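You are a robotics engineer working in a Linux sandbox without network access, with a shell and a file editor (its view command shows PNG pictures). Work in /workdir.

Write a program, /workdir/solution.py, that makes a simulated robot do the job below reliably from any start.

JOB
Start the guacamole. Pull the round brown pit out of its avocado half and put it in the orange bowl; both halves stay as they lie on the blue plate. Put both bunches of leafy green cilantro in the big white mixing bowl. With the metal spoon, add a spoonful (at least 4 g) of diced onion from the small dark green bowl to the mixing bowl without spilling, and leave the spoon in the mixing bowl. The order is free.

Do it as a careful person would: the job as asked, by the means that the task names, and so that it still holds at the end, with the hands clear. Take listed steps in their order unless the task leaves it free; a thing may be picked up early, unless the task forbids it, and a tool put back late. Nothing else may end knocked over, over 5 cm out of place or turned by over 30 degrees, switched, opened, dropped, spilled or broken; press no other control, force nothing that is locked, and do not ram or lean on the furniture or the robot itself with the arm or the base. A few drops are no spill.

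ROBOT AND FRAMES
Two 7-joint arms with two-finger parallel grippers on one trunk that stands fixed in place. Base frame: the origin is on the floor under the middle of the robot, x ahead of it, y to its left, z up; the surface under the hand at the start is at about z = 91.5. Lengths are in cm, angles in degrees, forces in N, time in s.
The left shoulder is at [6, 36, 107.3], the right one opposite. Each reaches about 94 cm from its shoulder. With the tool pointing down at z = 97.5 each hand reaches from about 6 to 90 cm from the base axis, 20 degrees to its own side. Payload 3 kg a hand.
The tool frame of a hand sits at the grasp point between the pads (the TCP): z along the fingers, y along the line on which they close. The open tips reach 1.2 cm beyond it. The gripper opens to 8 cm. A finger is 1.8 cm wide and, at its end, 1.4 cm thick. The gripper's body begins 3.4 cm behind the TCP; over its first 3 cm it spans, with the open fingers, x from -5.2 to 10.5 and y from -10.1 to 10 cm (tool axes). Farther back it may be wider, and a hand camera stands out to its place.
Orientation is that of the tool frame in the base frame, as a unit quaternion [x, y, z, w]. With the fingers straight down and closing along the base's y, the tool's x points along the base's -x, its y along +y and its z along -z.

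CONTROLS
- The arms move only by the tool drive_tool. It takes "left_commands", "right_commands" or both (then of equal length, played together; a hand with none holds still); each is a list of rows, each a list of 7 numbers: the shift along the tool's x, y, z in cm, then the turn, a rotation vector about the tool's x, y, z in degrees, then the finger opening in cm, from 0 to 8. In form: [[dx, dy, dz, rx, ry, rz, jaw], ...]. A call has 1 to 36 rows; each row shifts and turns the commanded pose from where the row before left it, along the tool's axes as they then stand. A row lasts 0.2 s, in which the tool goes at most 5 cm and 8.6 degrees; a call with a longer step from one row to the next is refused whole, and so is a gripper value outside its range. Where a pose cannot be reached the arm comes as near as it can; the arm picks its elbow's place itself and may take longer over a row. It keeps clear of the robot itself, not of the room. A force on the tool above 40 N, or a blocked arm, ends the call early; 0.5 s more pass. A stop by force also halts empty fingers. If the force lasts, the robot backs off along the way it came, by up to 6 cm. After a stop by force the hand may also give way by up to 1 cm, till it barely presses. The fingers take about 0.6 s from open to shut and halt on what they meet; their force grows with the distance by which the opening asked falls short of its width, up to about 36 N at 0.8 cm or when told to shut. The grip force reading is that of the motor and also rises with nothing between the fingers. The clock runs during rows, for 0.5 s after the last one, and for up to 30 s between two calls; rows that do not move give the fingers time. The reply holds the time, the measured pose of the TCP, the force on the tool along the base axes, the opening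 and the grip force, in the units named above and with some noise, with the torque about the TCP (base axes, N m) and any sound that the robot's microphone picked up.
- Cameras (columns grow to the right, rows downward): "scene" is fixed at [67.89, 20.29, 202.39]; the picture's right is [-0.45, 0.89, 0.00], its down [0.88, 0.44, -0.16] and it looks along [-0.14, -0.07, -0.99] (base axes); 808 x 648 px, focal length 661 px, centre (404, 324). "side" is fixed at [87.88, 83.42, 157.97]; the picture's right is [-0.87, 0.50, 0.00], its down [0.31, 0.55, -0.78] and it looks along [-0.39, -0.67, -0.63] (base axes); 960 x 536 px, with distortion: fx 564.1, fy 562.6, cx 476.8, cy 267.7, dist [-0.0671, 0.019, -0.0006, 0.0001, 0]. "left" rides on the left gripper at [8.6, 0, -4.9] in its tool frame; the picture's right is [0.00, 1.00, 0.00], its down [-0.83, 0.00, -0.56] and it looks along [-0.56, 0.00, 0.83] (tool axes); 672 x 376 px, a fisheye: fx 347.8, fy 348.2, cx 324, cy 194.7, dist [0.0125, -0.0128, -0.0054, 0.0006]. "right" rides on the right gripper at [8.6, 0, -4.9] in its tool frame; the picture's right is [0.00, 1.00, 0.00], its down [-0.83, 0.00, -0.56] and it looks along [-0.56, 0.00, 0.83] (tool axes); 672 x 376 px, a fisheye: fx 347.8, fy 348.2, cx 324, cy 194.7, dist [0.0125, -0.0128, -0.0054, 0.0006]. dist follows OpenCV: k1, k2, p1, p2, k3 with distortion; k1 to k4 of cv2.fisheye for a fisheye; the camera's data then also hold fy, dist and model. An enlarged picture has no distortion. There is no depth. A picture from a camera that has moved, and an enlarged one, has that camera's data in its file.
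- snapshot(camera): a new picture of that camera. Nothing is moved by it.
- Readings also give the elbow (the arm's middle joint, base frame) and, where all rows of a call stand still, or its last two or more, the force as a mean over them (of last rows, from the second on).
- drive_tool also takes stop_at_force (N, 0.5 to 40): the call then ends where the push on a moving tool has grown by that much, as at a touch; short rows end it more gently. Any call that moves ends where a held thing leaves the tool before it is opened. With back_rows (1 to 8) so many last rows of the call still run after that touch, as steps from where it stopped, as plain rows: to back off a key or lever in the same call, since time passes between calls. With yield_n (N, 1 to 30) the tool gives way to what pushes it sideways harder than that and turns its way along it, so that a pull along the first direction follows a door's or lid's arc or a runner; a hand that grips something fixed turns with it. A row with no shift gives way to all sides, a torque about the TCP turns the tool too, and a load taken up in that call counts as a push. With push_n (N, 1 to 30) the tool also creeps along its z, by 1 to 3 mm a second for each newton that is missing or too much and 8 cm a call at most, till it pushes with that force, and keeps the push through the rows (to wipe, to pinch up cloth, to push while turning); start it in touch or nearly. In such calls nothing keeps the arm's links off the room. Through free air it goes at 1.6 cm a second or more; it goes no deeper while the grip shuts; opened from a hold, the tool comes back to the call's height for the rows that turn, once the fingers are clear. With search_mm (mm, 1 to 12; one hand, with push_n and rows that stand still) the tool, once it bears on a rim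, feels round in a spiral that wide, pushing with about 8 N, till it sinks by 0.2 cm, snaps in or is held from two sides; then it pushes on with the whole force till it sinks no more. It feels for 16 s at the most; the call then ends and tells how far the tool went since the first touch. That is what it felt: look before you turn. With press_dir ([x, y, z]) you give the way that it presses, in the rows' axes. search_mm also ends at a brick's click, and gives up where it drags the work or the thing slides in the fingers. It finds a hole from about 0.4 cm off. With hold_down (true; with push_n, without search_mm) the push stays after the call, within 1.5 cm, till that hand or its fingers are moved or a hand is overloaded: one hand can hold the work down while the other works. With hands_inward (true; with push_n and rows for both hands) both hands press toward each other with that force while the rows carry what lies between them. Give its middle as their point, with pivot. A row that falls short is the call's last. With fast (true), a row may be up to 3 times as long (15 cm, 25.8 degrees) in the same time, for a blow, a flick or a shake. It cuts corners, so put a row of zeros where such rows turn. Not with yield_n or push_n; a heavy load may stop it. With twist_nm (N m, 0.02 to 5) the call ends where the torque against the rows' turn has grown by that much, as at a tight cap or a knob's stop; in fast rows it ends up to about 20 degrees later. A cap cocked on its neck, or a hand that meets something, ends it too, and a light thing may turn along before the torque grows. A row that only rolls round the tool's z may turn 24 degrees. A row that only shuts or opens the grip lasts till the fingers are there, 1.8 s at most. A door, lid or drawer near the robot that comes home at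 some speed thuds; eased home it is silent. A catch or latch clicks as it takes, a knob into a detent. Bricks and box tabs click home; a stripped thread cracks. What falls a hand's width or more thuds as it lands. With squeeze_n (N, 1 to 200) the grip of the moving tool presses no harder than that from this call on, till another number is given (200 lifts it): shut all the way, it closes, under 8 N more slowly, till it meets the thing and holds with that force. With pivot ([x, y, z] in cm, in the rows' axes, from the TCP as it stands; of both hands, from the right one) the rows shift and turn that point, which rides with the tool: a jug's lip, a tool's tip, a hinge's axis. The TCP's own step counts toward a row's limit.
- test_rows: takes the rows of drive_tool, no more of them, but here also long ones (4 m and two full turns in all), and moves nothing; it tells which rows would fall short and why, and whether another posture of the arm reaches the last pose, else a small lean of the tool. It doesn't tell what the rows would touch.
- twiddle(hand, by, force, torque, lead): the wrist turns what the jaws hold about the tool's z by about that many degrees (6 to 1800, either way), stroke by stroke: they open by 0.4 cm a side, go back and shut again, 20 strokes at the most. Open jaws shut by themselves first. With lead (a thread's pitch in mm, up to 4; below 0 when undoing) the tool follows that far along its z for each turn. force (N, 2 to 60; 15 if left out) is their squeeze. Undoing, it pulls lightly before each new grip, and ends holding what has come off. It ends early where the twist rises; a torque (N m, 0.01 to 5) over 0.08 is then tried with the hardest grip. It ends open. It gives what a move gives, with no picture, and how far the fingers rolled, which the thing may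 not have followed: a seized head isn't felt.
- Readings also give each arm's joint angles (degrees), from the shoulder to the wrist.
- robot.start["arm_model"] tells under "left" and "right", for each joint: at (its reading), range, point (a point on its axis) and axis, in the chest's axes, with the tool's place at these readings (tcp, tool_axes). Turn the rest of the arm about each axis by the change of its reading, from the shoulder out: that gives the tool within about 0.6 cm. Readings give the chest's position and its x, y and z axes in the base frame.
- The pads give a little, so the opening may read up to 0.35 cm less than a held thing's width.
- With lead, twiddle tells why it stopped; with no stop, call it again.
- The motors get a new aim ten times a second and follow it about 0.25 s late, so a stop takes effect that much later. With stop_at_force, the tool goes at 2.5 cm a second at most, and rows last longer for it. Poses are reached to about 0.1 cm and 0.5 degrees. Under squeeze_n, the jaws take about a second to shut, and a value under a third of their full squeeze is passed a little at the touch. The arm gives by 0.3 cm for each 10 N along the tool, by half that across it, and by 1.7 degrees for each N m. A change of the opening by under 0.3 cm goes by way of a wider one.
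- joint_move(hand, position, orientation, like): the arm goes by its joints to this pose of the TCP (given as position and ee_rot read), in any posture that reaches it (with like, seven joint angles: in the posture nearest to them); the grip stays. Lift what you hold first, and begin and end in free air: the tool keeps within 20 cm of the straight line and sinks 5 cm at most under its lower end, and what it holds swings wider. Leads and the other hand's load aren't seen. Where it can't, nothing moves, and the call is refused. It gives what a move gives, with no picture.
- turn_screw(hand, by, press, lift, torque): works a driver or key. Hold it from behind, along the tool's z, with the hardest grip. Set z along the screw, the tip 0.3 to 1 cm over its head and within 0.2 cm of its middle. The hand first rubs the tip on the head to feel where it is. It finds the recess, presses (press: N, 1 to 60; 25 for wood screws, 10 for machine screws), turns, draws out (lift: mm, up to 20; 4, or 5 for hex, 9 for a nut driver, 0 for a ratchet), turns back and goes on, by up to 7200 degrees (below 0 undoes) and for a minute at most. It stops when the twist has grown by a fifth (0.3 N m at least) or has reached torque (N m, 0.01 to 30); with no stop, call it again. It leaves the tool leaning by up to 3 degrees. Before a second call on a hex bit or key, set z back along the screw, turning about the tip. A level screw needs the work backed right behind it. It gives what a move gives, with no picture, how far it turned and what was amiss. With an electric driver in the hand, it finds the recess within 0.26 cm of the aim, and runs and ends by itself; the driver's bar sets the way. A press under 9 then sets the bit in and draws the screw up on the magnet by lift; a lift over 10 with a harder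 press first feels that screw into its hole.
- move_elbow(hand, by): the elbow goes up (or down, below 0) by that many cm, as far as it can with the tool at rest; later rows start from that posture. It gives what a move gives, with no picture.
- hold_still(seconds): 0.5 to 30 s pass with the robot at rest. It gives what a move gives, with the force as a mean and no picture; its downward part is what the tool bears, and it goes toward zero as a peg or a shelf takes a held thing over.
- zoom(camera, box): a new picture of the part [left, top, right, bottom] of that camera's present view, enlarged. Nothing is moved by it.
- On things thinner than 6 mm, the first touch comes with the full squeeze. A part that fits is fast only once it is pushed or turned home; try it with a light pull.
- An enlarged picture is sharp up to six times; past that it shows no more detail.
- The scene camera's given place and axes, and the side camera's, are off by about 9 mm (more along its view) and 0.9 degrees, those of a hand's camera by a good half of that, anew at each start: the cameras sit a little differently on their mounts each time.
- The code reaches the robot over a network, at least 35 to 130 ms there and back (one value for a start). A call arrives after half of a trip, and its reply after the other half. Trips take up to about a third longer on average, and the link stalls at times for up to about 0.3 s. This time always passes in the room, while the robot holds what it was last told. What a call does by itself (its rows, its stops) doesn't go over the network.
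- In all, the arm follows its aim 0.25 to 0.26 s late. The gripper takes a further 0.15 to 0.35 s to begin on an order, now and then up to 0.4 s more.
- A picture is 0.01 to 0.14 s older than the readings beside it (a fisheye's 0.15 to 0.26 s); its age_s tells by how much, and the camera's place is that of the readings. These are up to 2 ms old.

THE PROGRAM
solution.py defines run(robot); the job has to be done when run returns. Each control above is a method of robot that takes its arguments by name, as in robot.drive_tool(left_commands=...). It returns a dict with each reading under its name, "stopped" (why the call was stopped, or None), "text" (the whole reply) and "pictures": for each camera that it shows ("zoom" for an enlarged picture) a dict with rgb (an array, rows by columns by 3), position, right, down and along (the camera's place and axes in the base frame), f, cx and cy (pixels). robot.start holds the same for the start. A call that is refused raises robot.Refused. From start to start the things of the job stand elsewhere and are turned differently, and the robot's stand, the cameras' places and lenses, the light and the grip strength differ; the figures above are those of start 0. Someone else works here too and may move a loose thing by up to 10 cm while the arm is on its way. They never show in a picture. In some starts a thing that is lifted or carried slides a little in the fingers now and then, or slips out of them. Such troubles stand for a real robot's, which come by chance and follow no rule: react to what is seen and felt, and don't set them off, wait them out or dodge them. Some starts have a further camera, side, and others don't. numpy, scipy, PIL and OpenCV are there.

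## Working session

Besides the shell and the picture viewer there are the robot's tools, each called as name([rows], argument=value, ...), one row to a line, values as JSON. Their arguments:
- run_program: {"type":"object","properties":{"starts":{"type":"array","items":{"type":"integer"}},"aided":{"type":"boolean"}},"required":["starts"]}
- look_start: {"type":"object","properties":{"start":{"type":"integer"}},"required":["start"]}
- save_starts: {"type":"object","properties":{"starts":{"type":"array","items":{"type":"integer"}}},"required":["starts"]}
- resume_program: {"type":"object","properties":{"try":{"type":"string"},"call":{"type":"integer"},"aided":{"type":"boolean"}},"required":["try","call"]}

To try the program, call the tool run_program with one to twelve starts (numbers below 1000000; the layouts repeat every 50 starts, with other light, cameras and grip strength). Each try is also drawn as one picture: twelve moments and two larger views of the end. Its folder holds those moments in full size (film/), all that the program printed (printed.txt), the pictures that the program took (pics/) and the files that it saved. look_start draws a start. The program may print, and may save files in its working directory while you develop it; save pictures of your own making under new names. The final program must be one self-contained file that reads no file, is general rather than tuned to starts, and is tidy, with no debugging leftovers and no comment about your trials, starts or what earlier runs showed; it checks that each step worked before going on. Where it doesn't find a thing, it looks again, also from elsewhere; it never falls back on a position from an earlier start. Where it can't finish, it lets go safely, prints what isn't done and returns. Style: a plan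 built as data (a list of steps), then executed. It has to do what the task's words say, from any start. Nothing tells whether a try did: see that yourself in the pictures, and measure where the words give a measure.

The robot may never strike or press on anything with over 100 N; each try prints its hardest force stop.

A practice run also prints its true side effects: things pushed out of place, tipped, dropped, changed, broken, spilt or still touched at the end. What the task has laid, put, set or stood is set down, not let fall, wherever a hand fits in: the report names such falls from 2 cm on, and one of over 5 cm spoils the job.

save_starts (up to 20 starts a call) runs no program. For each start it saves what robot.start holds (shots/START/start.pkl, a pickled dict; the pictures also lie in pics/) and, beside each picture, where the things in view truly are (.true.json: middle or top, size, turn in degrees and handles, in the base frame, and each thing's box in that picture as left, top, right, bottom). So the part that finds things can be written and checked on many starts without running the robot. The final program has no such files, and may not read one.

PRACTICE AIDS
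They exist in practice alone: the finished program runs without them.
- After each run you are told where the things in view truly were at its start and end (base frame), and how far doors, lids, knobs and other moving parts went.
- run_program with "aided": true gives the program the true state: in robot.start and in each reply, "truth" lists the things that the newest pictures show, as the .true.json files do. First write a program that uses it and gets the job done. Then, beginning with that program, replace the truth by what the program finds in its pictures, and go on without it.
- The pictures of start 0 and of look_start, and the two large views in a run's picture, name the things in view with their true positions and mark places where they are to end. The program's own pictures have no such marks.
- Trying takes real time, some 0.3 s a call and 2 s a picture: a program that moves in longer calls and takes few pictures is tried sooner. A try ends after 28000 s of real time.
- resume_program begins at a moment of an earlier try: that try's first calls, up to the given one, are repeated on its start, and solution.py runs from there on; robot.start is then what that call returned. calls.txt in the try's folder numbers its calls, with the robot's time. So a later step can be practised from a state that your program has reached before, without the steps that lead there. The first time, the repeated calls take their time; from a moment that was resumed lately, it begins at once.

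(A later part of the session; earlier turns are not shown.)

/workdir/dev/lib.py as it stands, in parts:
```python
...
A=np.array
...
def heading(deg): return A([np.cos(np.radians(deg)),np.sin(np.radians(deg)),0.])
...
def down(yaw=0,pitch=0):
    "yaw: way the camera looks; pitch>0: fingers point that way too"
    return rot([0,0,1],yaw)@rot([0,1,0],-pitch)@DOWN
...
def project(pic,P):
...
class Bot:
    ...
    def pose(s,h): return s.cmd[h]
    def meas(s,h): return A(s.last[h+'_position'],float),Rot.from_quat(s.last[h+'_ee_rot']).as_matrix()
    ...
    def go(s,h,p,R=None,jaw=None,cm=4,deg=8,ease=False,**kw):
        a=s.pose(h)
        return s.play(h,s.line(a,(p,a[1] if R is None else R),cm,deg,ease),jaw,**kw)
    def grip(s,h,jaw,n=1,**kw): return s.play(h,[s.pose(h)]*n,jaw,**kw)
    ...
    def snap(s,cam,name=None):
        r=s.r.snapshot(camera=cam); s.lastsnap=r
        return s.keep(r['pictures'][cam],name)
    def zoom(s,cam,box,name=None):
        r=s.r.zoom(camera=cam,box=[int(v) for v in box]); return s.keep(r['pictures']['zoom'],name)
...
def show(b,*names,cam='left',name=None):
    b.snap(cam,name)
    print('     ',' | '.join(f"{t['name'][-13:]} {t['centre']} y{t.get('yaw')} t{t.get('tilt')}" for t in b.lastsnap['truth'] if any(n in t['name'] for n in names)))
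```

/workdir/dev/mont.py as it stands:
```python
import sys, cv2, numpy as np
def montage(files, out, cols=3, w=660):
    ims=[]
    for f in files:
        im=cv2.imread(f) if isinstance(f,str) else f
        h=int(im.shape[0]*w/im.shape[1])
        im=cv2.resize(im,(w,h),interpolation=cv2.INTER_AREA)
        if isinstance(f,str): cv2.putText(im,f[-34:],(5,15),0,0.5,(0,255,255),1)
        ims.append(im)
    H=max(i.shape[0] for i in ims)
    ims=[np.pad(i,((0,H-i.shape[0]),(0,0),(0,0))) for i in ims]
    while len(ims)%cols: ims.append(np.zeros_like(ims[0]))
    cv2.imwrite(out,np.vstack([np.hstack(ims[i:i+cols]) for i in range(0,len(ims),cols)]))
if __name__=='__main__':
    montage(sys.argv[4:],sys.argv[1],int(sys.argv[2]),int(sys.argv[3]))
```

View /tmp/m.png

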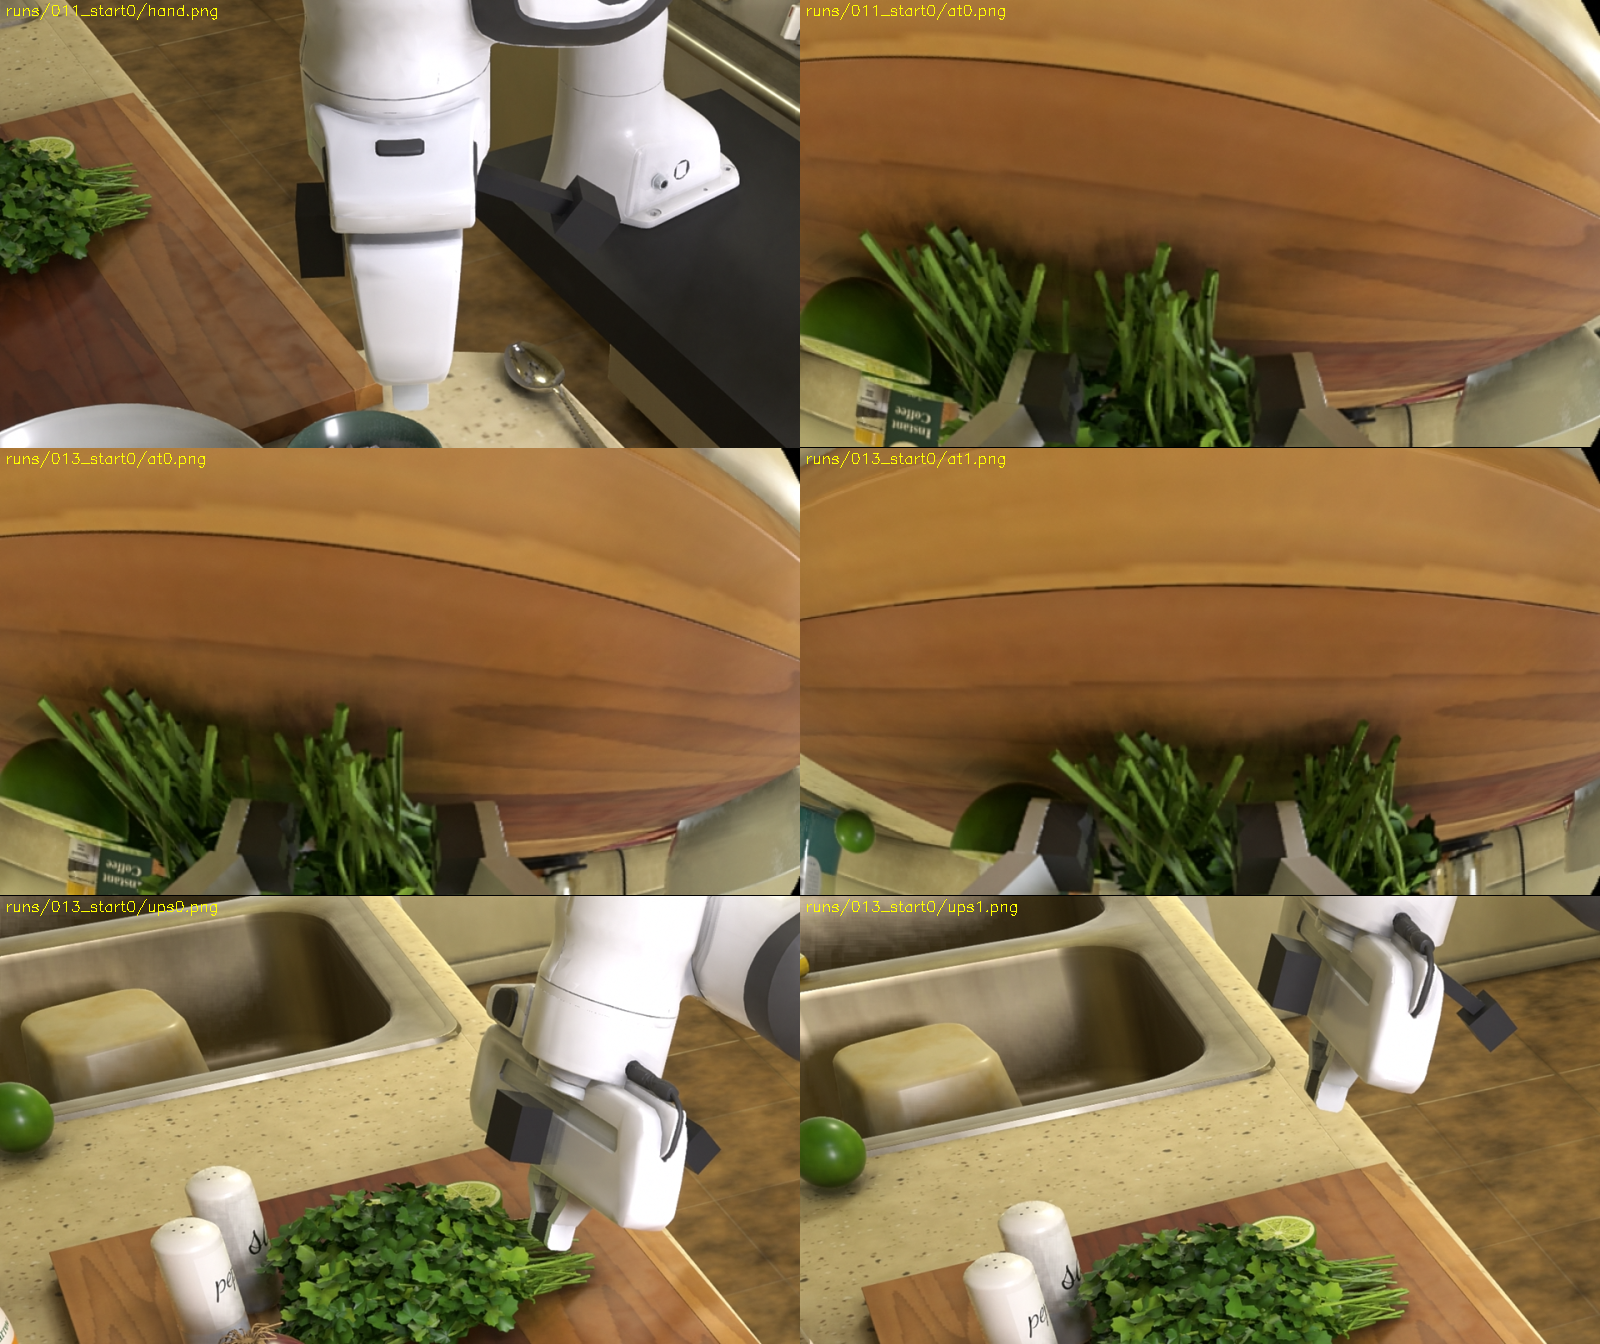

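```bash
cd /workdir; python3 dev/mont.py /tmp/m.png 2 800 runs/004_start0/cil_top.png runs/004_start0/cil_obl.png runs/004_start0/cil_topz.png runs/004_start0/cil_oblz.png; cat runs/005_start0/printed.txt | cut -c1-330; cat runs/011_start0/printed.txt | cut -c1-300; cat dev/ortho.py
```

```text
t2.2 left at [ 54.77  40.07 109.28] err [-0.23 -0.13 -0.02] 0.2deg F [-0.6, -0.4, 0.5] T [0.04, -0.03, 0.01] w 7.99 g 0.0 q [1.0, 5.1, -5.3, 106.3, -1.3, 93.7, -4.1] stop None []
t4.4 left at [ 59.35  40.37 107.39] err [0.3  0.17 0.13] 0.2deg F [-0.5, 1.1, 0.3] T [0.0, -0.02, -0.02] w 7.99 g 0.0 q [2.7, -12.9, -7.2, 146.0, 4.6, 12.9, -8.9] stop None []
t6.1 left at [ 66.87  40.3  109.24] err [-0.13  0.1  -0.06] 0.3deg F [-1.0, -0.2, -0.1] T [0.01, -0.04, 0.0] w 7.99 g 0.2 q [1.3, 10.2, -5.8, 102.3, 1.1, 67.8, -5.0] stop None []
t7.5 left at [ 77.15  40.14 102.4 ] err [ 0.15 -0.06  0.1 ] 0.3deg F [-0.3, -1.1, -0.4] T [-0.05, 0.02, -0.01] w 5.51 g 0.1 q [0.6, 32.3, -5.1, 79.5, 2.7, 68.5, -4.5] stop None []
t8.7 left at [76.99 40.2  98.42] err [-0.01  0.    0.12] 0.5deg F [-0.2, -0.6, 0.2] T [0.0, -0.02, 0.04] w 5.51 g 0.0 q [0.2, 33.5, -4.7, 83.5, 3.2, 62.9, -5.5] stop None []
t10.9 left at [76.99 40.23 96.97] err [-0.01  0.03  1.67] 0.5deg F [-0.2, 0.6, 1.1] T [-0.03, 0.0, -0.02] w 5.51 g 0.1 q [0.1, 34.3, -4.6, 84.4, 3.4, 61.3, -5.6] stop stopped in row 8 (left hand): the force on the tool changed by as much as was asked; the commanded pose now lies on the row's line, as far along as the tool got []
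t11.8 left at [77.01 40.13 97.14] err [ 0.02 -0.1   0.02] 0.3deg F [0.1, -1.3, 0.9] T [0.0, -0.04, 0.01] w 5.51 g 0.1 q [0.4, 34.4, -4.8, 84.0, 3.0, 61.8, -4.8] stop None []
t14.2 left at [77.   40.13 97.16] err [-0.01  0.    0.02] 0.2deg F [-0.5, -1.0, 0.7] T [-0.02, -0.02, 0.01] w 2.74 g 13.3 q [0.5, 34.4, -4.9, 83.8, 2.9, 62.1, -4.7] stop None []
t15.6 left at [77.   40.13 97.61] err [0.   0.   0.05] 0.5deg F [-0.3, -0.4, -0.3] T [0.0, -0.02, 0.01] w 2.74 g 13.3 q [0.5, 34.2, -4.9, 83.6, 2.8, 62.5, -4.6] stop None []
    {'name': 'avocado pit', 'centre': [77.0, 40.1, 95.7], 'size': [3.5, 3.5, 3.8], 'yaw': 180.0, 'tilt': 0, 'foot_top_z': [93.8, 97.6]}
t16.9 left at [77.   40.14 98.02] err [0.   0.01 0.01] 0.4deg F [-0.5, -0.8, -0.1] T [-0.04, -0.02, -0.01] w 2.74 g 13.4 q [0.2, 33.8, -4.7, 83.6, 3.2, 62.7, -5.4] stop None []
    {'name': 'avocado pit', 'centre': [77.0, 40.1, 96.1], 'size': [3.5, 3.5, 3.8], 'yaw': 179.0, 'tilt': 0, 'foot_top_z': [94.2, 98.0]}
t18.2 left at [76.97 40.12 98.29] err [-0.03 -0.02 -0.13] 0.3deg F [0.0, -1.0, -1.5] T [-0.03, -0.01, 0.01] w 2.74 g 13.4 q [0.3, 33.6, -4.8, 83.6, 3.2, 63.0, -4.9] stop None []
    {'name': 'avocado pit', 'centre': [77.0, 40.1, 96.4], 'size': [3.5, 3.5, 3.8], 'yaw': 180.0, 'tilt': 1, 'foot_top_z': [94.5, 98.3]}
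t19.5 left at [76.87 40.14 98.72] err [-0.1   0.02  0.03] 0.4deg F [-0.3, 0.0, -1.1] T [0.04, -0.04, -0.01] w 2.74 g 13.1 q [0.5, 33.2, -4.9, 83.4, 2.7, 63.5, -4.6] stop None []
    {'name': 'avocado pit', 'centre': [76.9, 40.2, 96.8], 'size': [3.5, 3.5, 3.8], 'yaw': 180.0, 'tilt': 1, 'foot_top_z': [94.9, 98.8]}
t21.5 left at [ 76.99  40.14 101.71] err [ 0.12  0.   -0.01] 0.4deg F [-0.4, -0.2, -0.5] T [-0.01, 0.03, -0.01] w 2.74 g 13.4 q [0.2, 31.9, -4.7, 81.1, 2.9, 67.0, -5.2] stop None []
    {'name': 'avocado pit', 'centre': [77.0, 40.1, 99.9], 'size': [3.5, 3.5, 3.8], 'yaw': 179.0, 'tilt': 1, 'foot_top_z': [98.0, 101.8]}
t24.3 left at [ 53.39  45.67 104.28] err [-0.11 -0.03 -0.02] 0.2deg F [-0.2, -0.2, -0.1] T [-0.02, 0.01, -0.04] w 2.74 g 13.1 q [-3.1, -9.1, -8.2, 133.2, -1.7, 55.9, -10.1] stop None []
t25.5 left at [53.63 45.83 98.44] err [0.13 0.13 0.14] 0.2deg F [0.6, -0.7, -0.1] T [0.0, -0.05, -0.02] w 2.74 g 13.6 q [-3.2, -3.7, -8.4, 136.8, -0.9, 47.0, -10.9] stop None []
t27.4 left at [53.66 45.7  97.16] err [0.16 0.   3.86] 0.5deg F [-0.1, 0.8, -0.1] T [-0.01, -0.01, -0.02] w 2.74 g 13.4 q [-3.1, -2.6, -8.4, 137.8, -0.4, 44.6, -11.5] stop stopped in row 7 (left hand): the force on the tool changed by as much as was asked; the commanded pose now lies on the row's line, as far along as the tool g
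    {'name': 'avocado pit', 'centre': [53.7, 45.7, 95.3], 'size': [3.5, 3.5, 3.8], 'yaw': 179.0, 'tilt': 0, 'foot_top_z': [93.4, 97.2]}
t28.9 left at [53.56 45.68 97.15] err [-0.1  -0.02 -0.01] 0.0deg F [0.1, -0.1, -0.3] T [-0.01, 0.0, -0.04] w 5.56 g 0.0 q [-3.1, -2.8, -8.4, 137.9, -0.4, 44.6, -11.5] stop None []
t30.7 left at [ 53.43  45.54 114.46] err [-0.07 -0.16  0.16] 0.3deg F [-0.4, -0.7, 0.2] T [0.06, 0.02, 0.04] w 5.56 g 0.1 q [-3.2, -13.7, -7.4, 122.7, -2.1, 70.9, -9.5] stop None []
    {'name': 'avocado pit', 'centre': [53.6, 45.7, 95.3], 'size': [3.5, 3.5, 3.8], 'yaw': 179.0, 'tilt': 0, 'foot_top_z': [93.4, 97.2]}
t32.8 right at [ 64.3  -23.   105.09] err [ 0.   -0.2   0.09] 0.2deg F [0.7, -0.1, 0.3] T [0.01, -0.02, -0.02] w 4.5 g 0.1 q [13.8, 9.4, -1.3, 109.5, 0.1, 61.0, 0.5] stop None []
t33.9 right at [ 64.25 -22.59  99.96] err [-0.05  0.21 -0.04] 0.2deg F [-0.2, 0.8, 0.6] T [-0.02, -0.02, 0.03] w 4.5 g 0.0 q [14.0, 12.6, -1.0, 113.1, 0.1, 54.2, 0.9] stop None []
t35.2 right at [ 64.3  -22.59  99.51] err [0.   0.21 4.51] 0.2deg F [0.4, 0.7, -0.2] T [0.01, -0.02, 0.01] w 4.5 g 0.0 q [13.9, 13.0, -1.0, 113.2, 0.1, 53.7, 1.0] stop stopped in row 4 (right hand): the force on the tool changed by as much as was asked; the commanded pose now lies on the row's line, as far along as the tool got 
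    {'name': 'cilantro bunch', 'centre': [69.8, -21.5, 96.7], 'size': [20.8, 7.4, 6.3], 'yaw': 180.0, 'tilt': 0, 'foot_top_z': [93.5, 99.8]}
    {'name': 'cilantro bunch', 'centre': [69.1, -27.1, 97.3], 'size': [20.2, 5.6, 7.5], 'yaw': -180.0, 'tilt': 0, 'foot_top_z': [93.5, 101.0]}
t38.4 right at [ 64.3  -22.61  99.52] err [ 0.   -0.02  0.01] 0.5deg F [0.4, 0.7, 0.4] T [-0.01, 0.0, 0.0] w 0.01 g 21.1 q [13.7, 13.0, -0.9, 113.1, 0.8, 53.9, 0.5] stop None []
    {'name': 'cilantro bunch', 'centre': [69.8, -21.5, 96.7], 'size': [20.8, 7.4, 6.3], 'yaw': 180.0, 'tilt': 0, 'foot_top_z': [93.5, 99.8]}
    {'name': 'cilantro bunch', 'centre': [69.1, -27.2, 97.3], 'size': [20.2, 5.6, 7.5], 'yaw': -180.0, 'tilt': 0, 'foot_top_z': [93.5, 101.0]}
t40.5 right at [ 64.36 -22.79 110.03] err [0.06 0.01 0.03] 0.3deg F [-0.7, 0.6, -1.0] T [-0.02, -0.01, -0.01] w 0.01 g 21.8 q [13.6, 7.7, -0.8, 104.3, -0.1, 68.2, 1.0] stop None []
    {'name': 'cilantro bunch', 'centre': [69.8, -21.5, 96.7], 'size': [20.8, 7.4, 6.3], 'yaw': 180.0, 'tilt': 0, 'foot_top_z': [93.5, 99.8]}
    {'name': 'cilantro bunch', 'centre': [69.1, -27.2, 97.3], 'size': [20.2, 5.6, 7.5], 'yaw': -180.0, 'tilt': 0, 'foot_top_z': [93.5, 101.0]}
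time_s: 44.3
left_position: [53.44, 45.59, 114.42]
left_ee_rot: [-0.002, 1.0, 0.002, -0.001]
left_force: [0.0, -0.1, 0.0]
left_mean force: [-0.06, 0.17, 0.07]
left_wrist_torque: [-0.01, -0.01, -0.01]
left_gripper_width: 5.56
left_grip_force: 0.1
left_joint angles: [-3.2, -13.7, -7.4, 122.7, -2.1, 70.9, -9.5]
left_elbow: [6.04, 37.16, 139.7]
right_position: [64.35, -22.78, 110.02]
right_ee_rot: [-0.104, 0.995, -0.002, -0.003]
right_force: [-0.5, -0.5, 0.3]
right_mean force: [-0.01, -0.18, 0.11]
right_wrist_torque: [0.02, 0.01, 0.0]
right_gripper_width: 0.01
right_grip_force: 20.8
right_joint angles: [13.6, 7.7, -0.8, 104.3, -0.1, 68.2, 1.0]
right_elbow: [18.0, -33.33, 137.62]
chest position: [-0.01, -0.0, 107.29]
chest axes: [[1.0, 0.0, 0.0], [0.0, 1.0, 0.0], [0.0, 0.0, 1.0]]
t2.0 left at [ 59.74  24.86 111.83] err [-0.26 -0.14 -0.17] 0.2deg F [-0.7, -0.4, 0.5] T [0.04, -0.02, 0.01] w 7.99 g 0.0 [9.3, -1.5, 2.3, 113.3, 0.1, 68.3, -13.5] 
t4.7 left at [ 34.92  49.85 125.09] err [-0.08 -0.15  0.09] 0.5deg F [-0.3, 0.8, 0.0] T [0.02, 0.01, -0.01] w 7.99 g 0.0 [-6.6, -43.0, -12.3, 129.7, -7.9, 92.7, -16.0] 
t6.5 right at [ 61.96 -23.35 107.52] err [-0.04  0.15  0.02] 0.3deg F [-1.0, 0.2, -0.9] T [-0.02, 0.01, -0.04] w 4.2 g 0.1 [16.3, -5.4, -3.6, 133.1, 0.5, 27.4, -2.0] 
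t7.5 right at [ 62.04 -23.38 100.65] err [0.04 0.12 0.15] 0.2deg F [-0.3, 0.5, 0.8] T [0.01, -0.04, -0.02] w 4.2 g 0.1 [16.2, 1.2, -3.4, 136.8, 1.6, 17.0, -2.7] 
t10.1 right at [ 62.06 -23.49  96.68] err [0.06 0.01 1.18] 0.3deg F [0.2, 0.0, 0.1] T [-0.03, -0.01, 0.0] w 4.2 g 0.0 [15.9, 5.9, -3.1, 138.0, 2.9, 11.2, -3.9] stopped in row 10 (right hand): the force on the tool changed by as much as was asked; the commanded pose now lies on the row's line, as far
      ilantro bunch [69.8, -21.5, 96.7] y180.0 t0 | mixing bowl [77.0, 19.5, 96.3] y180.0 t0 | ilantro bunch [69.2, -27.1, 97.2] y180.0 t0 | lime half [65.4, -32.8, 94.8] y-140.0 t0 | lime half [71.8, -33.4, 94.8] y180.0 t0
t12.7 right at [ 62.03 -23.35  96.91] err [-0.03  0.14  0.23] 0.4deg F [0.2, 0.6, 5.0] T [0.0, 0.02, -0.02] w 0.08 g 0.4 [16.1, 5.6, -3.1, 138.1, 2.7, 11.1, -3.5] 
      ilantro bunch [70.0, -21.6, 96.6] y-179.0 t0 | mixing bowl [77.0, 19.5, 96.3] y180.0 t0 | ilantro bunch [69.2, -27.1, 97.3] y180.0 t0 | lime half [65.4, -32.8, 94.8] y-140.0 t0 | lime half [71.8, -33.4, 94.8] y180.0 t0
t15.0 right at [ 61.89 -23.71 108.51] err [-0.11 -0.21  0.01] 0.3deg F [-0.4, -1.1, 0.7] T [-0.02, 0.0, -0.01] w 0.07 g 0.1 [15.5, -6.4, -3.1, 132.7, 1.2, 28.7, -2.6] 
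      ilantro bunch [70.0, -21.6, 96.7] y-179.0 t0 | mixing bowl [77.0, 19.5, 96.3] y180.0 t0 | ilantro bunch [69.2, -27.1, 97.3] y180.0 t0 | lime half [65.4, -32.8, 94.8] y-140.0 t0 | lime half [71.8, -33.4, 94.8] y180.0 t0
[('right hand out of reach, approached as far as the arm can', 'row 11 (row 11: the arm is stretched; short by 0.6 cm and 0.0 degrees)')]
t18.5 right at [ 68.98  16.6  109.26] err [-0.26 -0.65  0.26] 0.7deg F [0.6, -0.2, 0.9] T [-0.01, 0.01, -0.02] w 0.07 g 0.1 [37.2, 60.2, 9.2, 24.8, -7.0, 82.8, -3.5]  ('right hand out of reach, approached as far as the arm can', 'row 11 (row 11: the arm is stretched; short by 0.6 cm and 0.0 degrees)
      ilantro bunch [70.0, -21.6, 96.7] y-179.0 t0 | mixing bowl [77.0, 19.5, 96.3] y180.0 t0 | ilantro bunch [69.2, -27.1, 97.3] y180.0 t0
t23.4 right at [69.21 17.1  99.81] err [-0.03 -0.15  1.81] 0.4deg F [0.3, -0.5, -0.3] T [0.01, 0.0, -0.02] w 0.07 g 0.1 [36.2, 53.7, 7.2, 50.4, -5.4, 63.9, -3.1] stopped in row 21 (right hand): the force on the tool changed by as much as was asked; the commanded pose now lies on the row's line, as f
      ilantro bunch [70.0, -21.6, 96.7] y-179.0 t0 | mixing bowl [77.0, 19.5, 96.3] y-180.0 t0 | ilantro bunch [69.2, -27.1, 97.3] y180.0 t0
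t25.1 right at [69.21 17.02 99.89] err [ 0.   -0.08  0.08] 0.1deg F [0.5, 0.2, 0.2] T [0.0, 0.05, -0.01] w 4.47 g 0.0 [36.1, 53.3, 7.2, 51.0, -5.4, 63.6, -3.1] 
      ilantro bunch [70.0, -21.6, 96.7] y-179.0 t0 | mixing bowl [75.6, 19.5, 96.3] y172.0 t0 | ilantro bunch [69.2, -27.1, 97.3] y180.0 t0
t26.8 right at [ 68.58  16.53 104.79] err [-0.02  0.03  0.07] 0.0deg F [0.2, -0.4, 0.2] T [0.0, -0.02, 0.02] w 4.48 g 0.1 [36.1, 50.0, 7.4, 49.8, -5.2, 68.2, -3.1] 
t29.0 right at [ 57.23   7.85 111.95] err [-0.16 -0.02  0.14] 0.2deg F [-0.2, 0.0, -0.3] T [0.04, -0.03, -0.01] w 4.48 g 0.1 [31.8, 14.1, 9.5, 96.4, -1.8, 57.6, -3.1] 
      ilantro bunch [70.0, -21.6, 96.7] y-179.0 t0 | mixing bowl [75.6, 19.5, 96.3] y172.0 t0 | ilantro bunch [69.2, -27.1, 97.3] y180.0 t0 | lime half [65.4, -32.8, 94.8] y-140.0 t0
t31.8 right at [ 61.93 -28.29 107.7 ] err [ 0.13 -0.09  0.2 ] 0.4deg F [0.1, 0.5, -0.6] T [-0.05, -0.04, -0.01] w 4.16 g 0.0 [13.5, -7.0, -5.4, 134.4, -8.2, 28.1, 14.0] 
t33.6 right at [ 61.95 -28.28 100.74] err [ 0.15 -0.08  0.24] 0.2deg F [0.1, -0.3, 0.0] T [0.03, -0.01, -0.01] w 4.16 g 0.0 [12.7, -0.3, -5.3, 138.3, -10.5, 17.6, 16.4] 
t36.3 right at [ 61.89 -28.25  96.58] err [ 0.09 -0.05  1.08] 0.1deg F [0.2, -0.2, 0.3] T [-0.01, 0.03, 0.02] w 4.16 g 0.0 [12.5, 4.6, -5.6, 139.5, -13.2, 11.5, 19.4] stopped in row 10 (right hand): the force on the tool changed by as much as was asked; the commanded pose now lies on the row's line,
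      ilantro bunch [70.0, -21.6, 96.7] y-179.0 t0 | mixing bowl [75.6, 19.5, 96.3] y172.0 t0 | ilantro bunch [69.2, -27.1, 97.3] y180.0 t0 | lime half [65.9, -33.1, 94.8] y-140.0 t0 | lime half [71.8, -33.4, 94.8] y180.0 t0
t38.9 right at [ 61.9  -28.28  96.66] err [ 0.01 -0.03  0.08] 0.1deg F [0.9, -0.5, 2.4] T [-0.01, 0.0, 0.05] w 0.0 g 0.0 [12.5, 4.6, -5.6, 139.5, -13.4, 11.5, 19.6] 
      ilantro bunch [70.0, -21.6, 96.7] y-180.0 t0 | mixing bowl [75.6, 19.5, 96.3] y172.0 t0 | ilantro bunch [69.4, -26.8, 97.2] y176.0 t0 | lime half [65.9, -33.1, 94.8] y-140.0 t0 | lime half [71.8, -33.4, 94.8] y180.0 t0
t41.2 right at [ 61.85 -28.18 108.49] err [ 0.05  0.02 -0.01] 0.1deg F [-0.2, -0.2, -1.5] T [-0.03, 0.0, 0.0] w 0.0 g 0.2 [12.9, -7.7, -4.5, 133.9, -8.6, 29.3, 14.8] 
      ilantro bunch [70.0, -21.6, 96.7] y-180.0 t0 | mixing bowl [75.6, 19.5, 96.3] y172.0 t0 | ilantro bunch [69.3, -26.8, 97.3] y176.0 t0 | lime half [65.9, -33.1, 94.8] y-140.0 t0 | lime half [71.8, -33.4, 94.8] y180.0 t0
[('right hand out of reach, approached as far as the arm can', 'row 11 (row 11: the arm is stretched; short by 0.6 cm and 1.0 degrees)')]
t45.3 right at [ 72.6   11.82 108.99] err [-0.34 -0.7  -0.01] 0.6deg F [0.0, -0.1, 0.3] T [0.02, 0.05, -0.03] w 0.0 g 0.2 [32.9, 58.6, 9.3, 28.0, -8.0, 81.6, -0.2]  ('right hand out of reach, approached as far as the arm can', 'row 11 (row 11: the arm is stretched; short by 0.6 cm and 1.0 degrees)')
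      ilantro bunch [70.0, -21.6, 96.7] y-180.0 t0 | mixing bowl [75.6, 19.5, 96.3] y172.0 t0 | ilantro bunch [69.3, -26.8, 97.3] y176.0 t0
t51.4 right at [72.9  12.77 98.01] err [-0.04  0.25  0.01] 0.2deg F [0.2, -0.3, 0.3] T [-0.01, 0.0, -0.04] w 0.0 g 0.1 [31.4, 55.4, 9.3, 50.2, -8.3, 62.8, 1.0] 
      ilantro bunch [70.0, -21.6, 96.7] y-180.0 t0 | mixing bowl [75.6, 19.5, 96.3] y172.0 t0 | ilantro bunch [69.3, -26.8, 97.3] y176.0 t0
t52.8 right at [72.91 12.76 98.01] err [-0.03  0.24  0.01] 0.2deg F [0.0, 0.0, -0.1] T [0.01, -0.01, 0.0] w 4.5 g 0.0 [31.4, 55.4, 9.3, 50.3, -8.3, 62.7, 0.9] 
      ilantro bunch [70.0, -21.6, 96.7] y-180.0 t0 | mixing bowl [75.4, 18.2, 96.3] y180.0 t0 | ilantro bunch [69.3, -26.8, 97.3] y176.0 t0
t54.5 right at [ 72.31  12.13 102.92] err [0.03 0.12 0.01] 0.2deg F [0.4, -0.5, -0.6] T [0.01, 0.02, 0.0] w 4.5 g 0.1 [31.0, 51.1, 9.6, 50.6, -7.9, 66.6, 0.7] 
t56.0 right at [ 61.02   3.53 110.12] err [-0.1   0.25  0.12] 0.4deg F [-0.6, -0.2, 0.3] T [0.02, 0.0, 0.0] w 4.5 g 0.1 [24.9, 15.3, 12.0, 97.7, -3.6, 55.1, -0.1] 
      ilantro bunch [70.0, -21.6, 96.7] y-180.0 t0 | mixing bowl [75.4, 18.2, 96.3] y180.0 t0 | ilantro bunch [69.3, -26.8, 97.3] y176.0 t0 | lime half [65.9, -33.1, 94.8] y-140.0 t0 | lime half [71.8, -33.4, 94.8] y180.0 t0
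import sys; sys.path.insert(0,'/workdir/dev')
from lib import *
def ld(n):
    p=pickle.load(open(n+'.pkl','rb')); p['rgb']=cv2.imread(n+'.png')[...,::-1]; return p
def ortho(p,o,eu,ev,ur,vr,s=50,grid=1):
    us=np.arange(ur[0],ur[1],1/s); vs=np.arange(vr[1],vr[0],-1/s)
    U,V=np.meshgrid(us,vs); P=A(o)+U[...,None]*A(eu)+V[...,None]*A(ev)
    uv=project(p,P.reshape(-1,3)).reshape(*U.shape,2).astype(np.float32)
    im=np.ascontiguousarray(cv2.remap(np.ascontiguousarray(p['rgb']),uv[...,0],uv[...,1],cv2.INTER_CUBIC)[...,::-1])
    if grid:
        ov=im.copy()
        for u in np.arange(np.ceil(ur[0]),ur[1],grid):
            x=int((u-ur[0])*s); cv2.line(ov,(x,0),(x,im.shape[0]),(255,0,0),1); cv2.putText(im,'%g'%u,(x+2,12),0,.4,(0,0,255)); cv2.putText(ov,'%g'%u,(x+2,12),0,.4,(0,0,255))
        for v in np.arange(np.ceil(vr[0]),vr[1],grid):
            y=int((vr[1]-v)*s); cv2.line(ov,(0,y),(im.shape[1],y),(255,0,0),1); cv2.putText(im,'%g'%v,(2,y-2),0,.4,(0,0,255)); cv2.putText(ov,'%g'%v,(2,y-2),0,.4,(0,0,255))
        im=cv2.addWeighted(im,.65,ov,.35,0)
    return im
```

View /tmp/m.png

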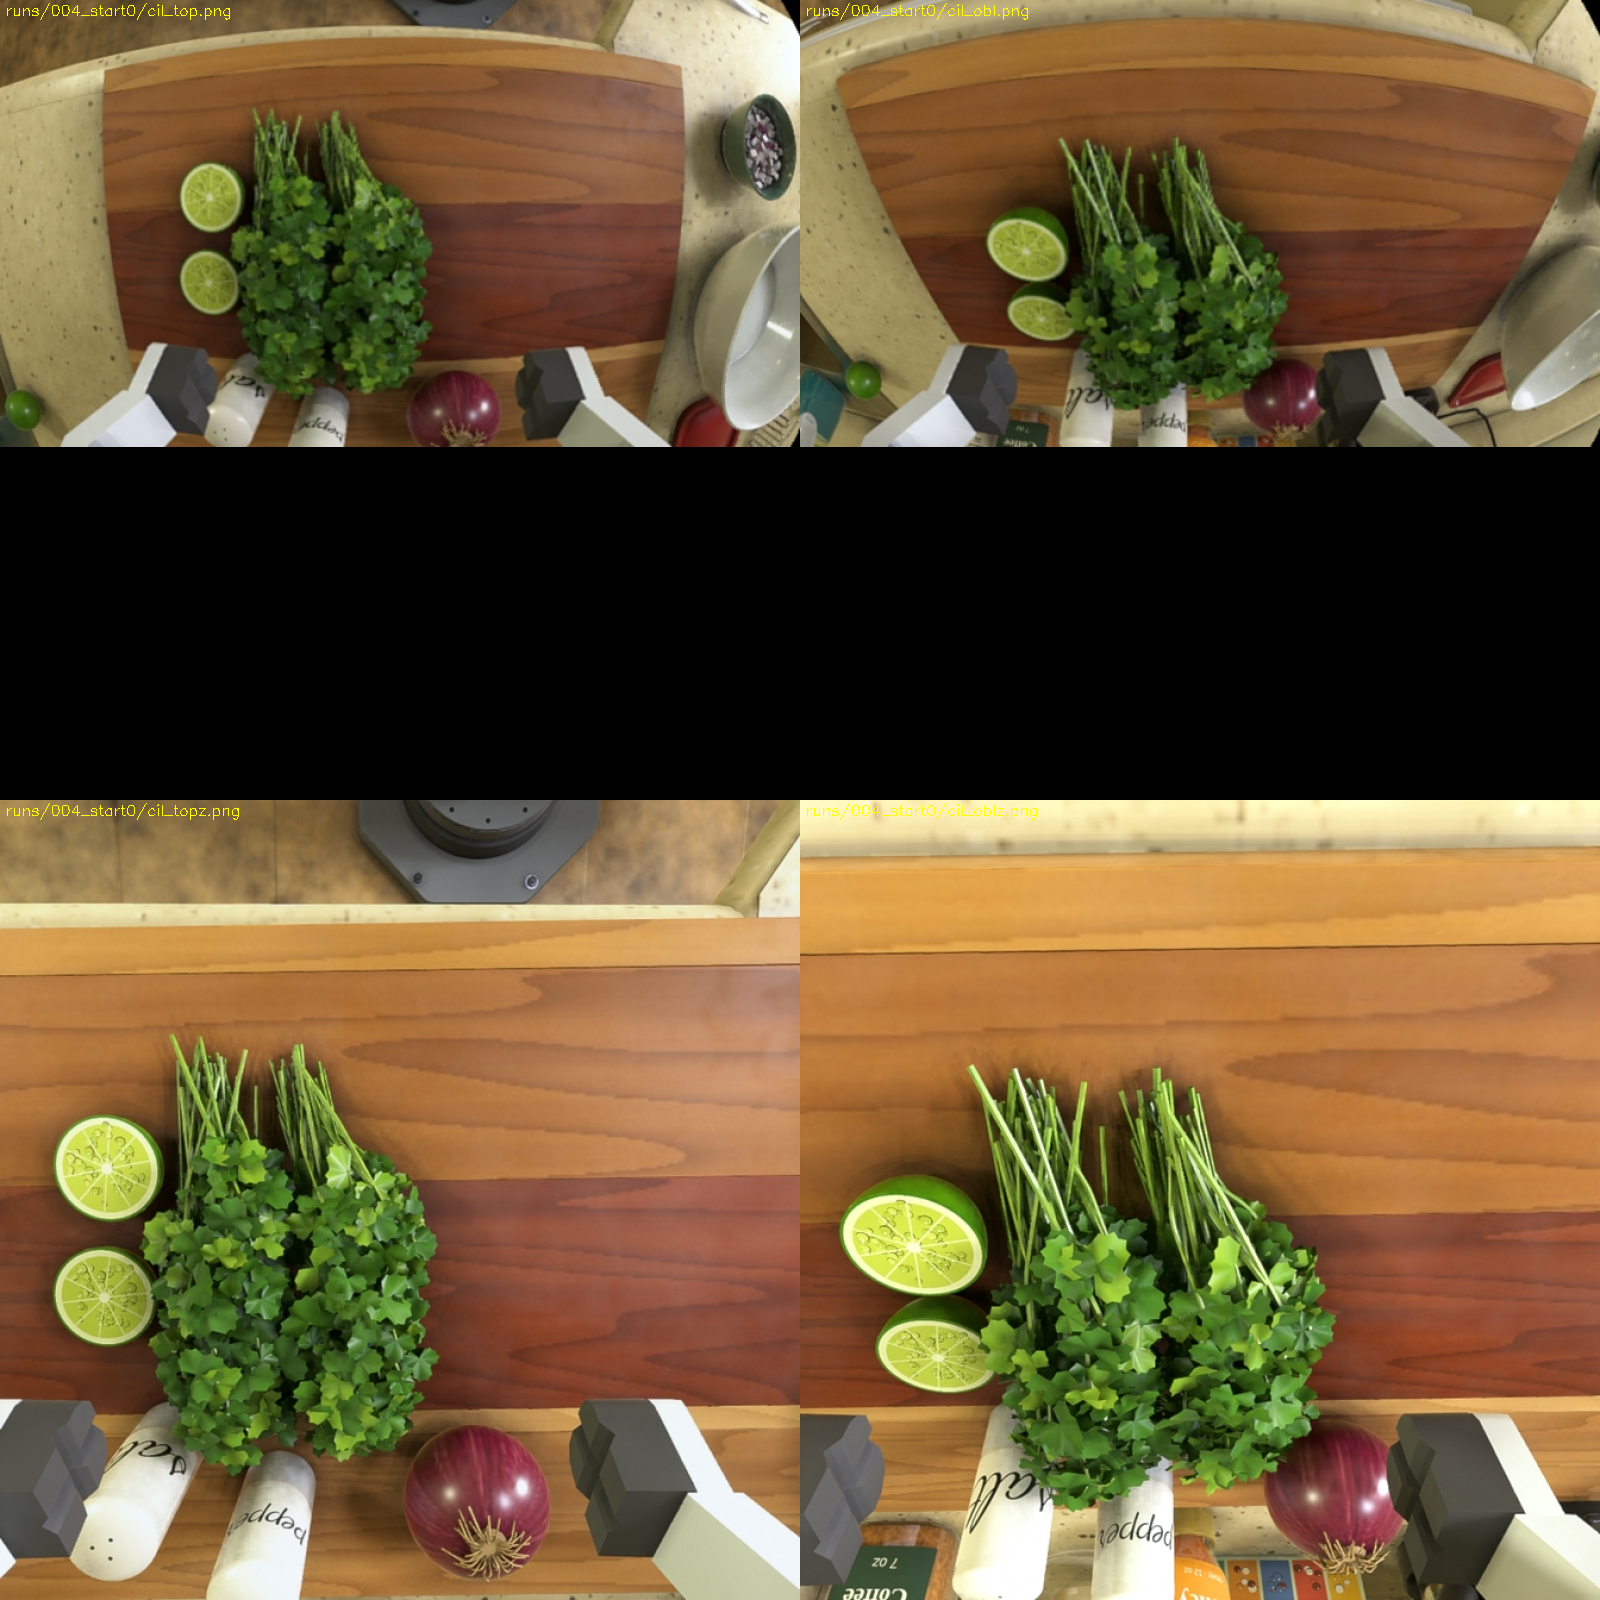

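```bash
cd /workdir; cat > solution.py <<'E'
import sys, os, time
sys.path.insert(0,'/workdir/dev')
from lib import *
def run(robot):
    b=Bot(robot); S=robot.start
    side=S['pictures']['side']; mix=A([77,19.5,0])
    def zs(P,name,r=45):
        u=project(side,P)[0]; b.zoom('side',[u[0]-r,u[1]-r*.56,u[0]+r,u[1]+r*.56],name)
    def see(n=None): show(b,'cilantro',cam='scene',name=n)
    b.go('left',[35,50,125],down(0),say=False)
    b.go('right',[60,-20,115],down(90,0),say=False)
    b.go('right',[62,-20,112],down(180,0),say=False)
    R=down(180,-30); b.q=True
    b.go('right',[64,-20,104],R); b.q=False
    for x in (64,66,68,70):
        out=[]
        for y in (-23.6,-24.2,-24.8,-25.4,-26):
            b.go('right',[x,y+4.7,102],say=False)
            b.go('right',[x,y+4.7,95.3],cm=.4,stop_at_force=1.5,say=False)
            out.append(b.meas('right')[0][2]-93.5-1.49)
            b.go('right',[x,y+4.7,102],say=False)
        print(x,np.round(out,1)); see()
    b.go('right',[67,-20.1,102],say=False)
    b.go('right',[67,-20.1,96],cm=.4,stop_at_force=1.5); b.snap('right','at'); zs([69,-22,98],'ats',120)
E
```

```text
(no output)
```

run_program(starts=[0], aided=true)

```text
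start 0: the program ran to its end; ended at 100 s after 72 calls; force stops 0; side effects: cilantro is still touched; picture: runs/014_start0/film.png
truly, at the start (base frame, cm): avocado pit middle [77.0, 40.2, 95.3], turned 180.0 degrees; serving bowl middle [53.5, 45.7, 94.3], turned 121.0 degrees; cilantro bunch middle [69.8, -21.5, 96.7], turned 180.0 degrees; mixing bowl middle [77.0, 19.5, 96.3], turned 180.0 degrees; cilantro bunch middle [69.1, -27.1, 97.3], turned 180.0 degrees; spoon middle [42.7, 15.9, 92.4], turned -93.0 degrees; onion prep bowl middle [59.5, 17.0, 94.0], turned 180.0 degrees; cutting board middle [72.3, -19.0, 92.5], turned -179.0 degrees; lime half middle [65.4, -32.8, 94.8], turned -140.0 degrees; red onion middle [82.5, -14.7, 96.8], turned -160.0 degrees; lime half middle [71.8, -33.4, 94.8], turned 180.0 degrees; pepper shaker middle [83.6, -25.3, 98.0], turned -95.0 degrees; salt shaker middle [80.6, -31.2, 98.0], turned -95.0 degrees
truly, at the end (base frame, cm): avocado pit middle [77.0, 40.2, 95.3], turned 180.0 degrees; serving bowl middle [53.5, 45.7, 94.3], turned 121.0 degrees; cilantro bunch middle [69.9, -21.0, 96.7], turned 178.0 degrees; mixing bowl middle [77.0, 19.5, 96.3], turned 180.0 degrees; cilantro bunch middle [69.9, -27.9, 97.3], turned -177.0 degrees; spoon middle [42.7, 15.9, 92.4], turned -93.0 degrees; onion prep bowl middle [59.5, 17.0, 94.0], turned 180.0 degrees; cutting board middle [72.3, -19.0, 92.5], turned -179.0 degrees; lime half middle [65.4, -32.8, 94.8], turned -140.0 degrees; lime half middle [71.8, -33.4, 94.8], turned 180.0 degrees; red onion middle [82.5, -14.7, 96.8], turned -160.0 degrees; pepper shaker middle [83.6, -25.3, 98.0], turned -95.0 degrees; salt shaker middle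 [80.6, -31.2, 98.0], turned -95.0 degrees; honey bottle middle [97.0, -22.2, 98.1], turned 55.0 degrees; lid middle [97.0, -22.2, 92.5], turned 55.0 degrees; kettle switch middle [90.7, 3.8, 95.3], turned to 0.0 degrees (shut 0.0, open 14.0)
truly, parts that move: kettle switch turns from 0 (shut) to 14 (open) degrees: 0 at the start, 0 to 0 on the way, 0 at the end
t9.8 right at [ 64.05 -19.96 104.15] err [0.05 0.04 0.15] 0.1deg F [0.6, 0.4, -0.7] T [-0.02, -0.01, 0.01] w 7.99 g 0.0 [14.7, 1.7, 0.2, 131.2, -22.7, 19.4, -145.5] 
64 [2.2 2.1 0.3 0.4 3.5]
      ilantro bunch [69.8, -21.3, 96.7] y178.0 t0 | ilantro bunch [69.5, -27.4, 97.3] y-178.0 t0
66 [2.9 3.1 3.2 4.4 4.8]
      ilantro bunch [69.8, -21.3, 96.7] y178.0 t0 | ilantro bunch [69.5, -27.5, 97.3] y-178.0 t0
68 [3.7 3.8 3.9 5.4 5.8]
      ilantro bunch [69.8, -21.3, 96.7] y178.0 t0 | ilantro bunch [69.6, -27.6, 97.3] y-177.0 t0
70 [2.  2.  5.8 6.1 6.7]
      ilantro bunch [69.9, -21.0, 96.7] y178.0 t0 | ilantro bunch [69.9, -27.9, 97.3] y-177.0 t0
t100.1 right at [ 66.97 -20.14  98.48] err [-0.03 -0.04  2.48] 0.0deg F [0.5, 0.1, 0.0] T [-0.01, -0.03, 0.01] w 7.99 g 0.1  stopped in row 11 (right hand): the force on the tool changed by as much as was asked; the commanded pose now lies on the row's line, as far along as the tool got
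```

```bash
cd /workdir; python3 dev/mont.py /tmp/m.png 2 800 runs/014_start0/at.png runs/014_start0/ats.png
```

```text
(no output)
```

View /tmp/m.png

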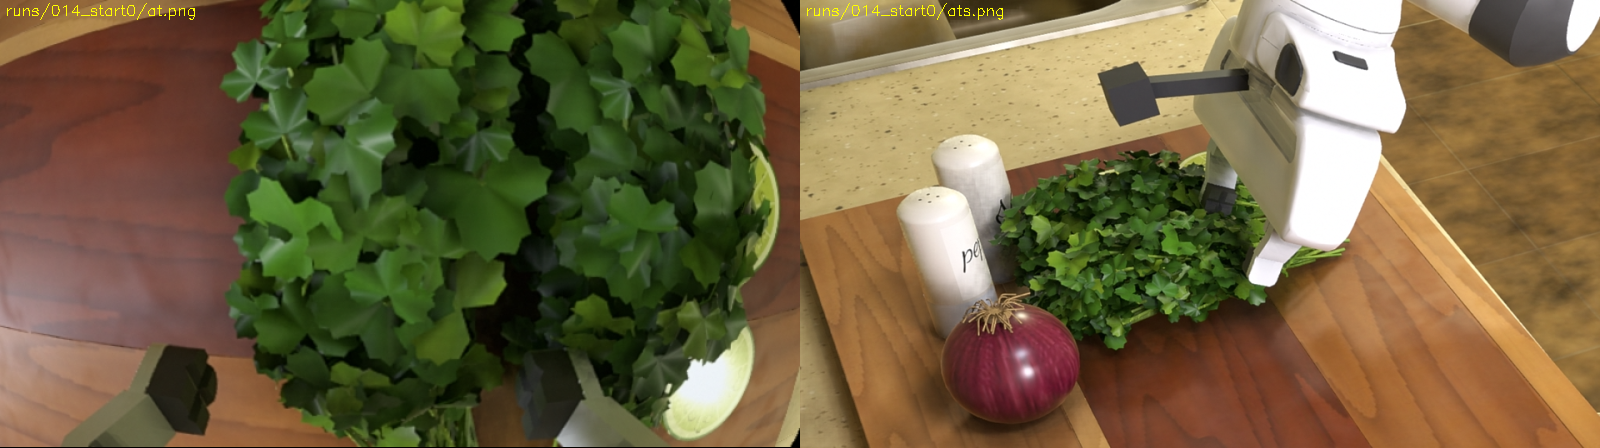

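```bash
cd /workdir; cat > solution.py <<'E'
import sys, os, time
sys.path.insert(0,'/workdir/dev')
from lib import *
def run(robot):
    b=Bot(robot); S=robot.start
    side=S['pictures']['side']; mix=A([77,19.5,0])
    def zs(P,name,r=45):
        u=project(side,P)[0]; b.zoom('side',[u[0]-r,u[1]-r*.56,u[0]+r,u[1]+r*.56],name)
    def see(n=None): show(b,'cilantro','mixing',cam='scene',name=n)
    b.go('left',[35,50,125],down(0),say=False)
    b.go('right',[60,-20,115],down(90,0),say=False)
    b.go('right',[62,-20,112],down(180,0),say=False)
    for k,(g,off) in enumerate([(A([68.5,-19.1,96.]),3),(A([68.5,-26.8,96.]),-3)]):
        R=down(180,-35)
        b.go('right',g+[0,0,10],R,jaw=8,say=False)
        b.go('right',g,cm=.4,stop_at_force=1.5); see()
        b.go('right',b.pose('right')[0]+[0,0,.2],say=False)
        b.grip('right',0,squeeze_n=5); see(); b.snap('right',f'at{k}')
        b.go('right',g+[0,0,14],R,cm=1.5); b.snap('right',f'up{k}'); see(); zs(g+[0,0,12],f'ups{k}',120)
        if b.last['right_gripper_width']<.3: continue
        d=38
        q=mix-heading(d)*4+heading(d+90)*off
        R=down(d+180,-28); b.q=True
        b.go('right',q+[0,0,112],R,ease=True); see(); b.q=False
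        b.go('right',q+[0,0,98],R,cm=.5,stop_at_force=2); see(); zs(mix+[0,0,100],f'in{k}',150)
        b.grip('right',8); see()
        p,R=b.pose('right'); b.go('right',p-R[:,2]*5+[0,0,3],cm=1,say=False); b.go('right',p-heading(d)*15+[0,0,14],say=False); see(f'out{k}'); zs(mix+[0,0,100],f'outs{k}',150)
E
```

```text
(no output)
```

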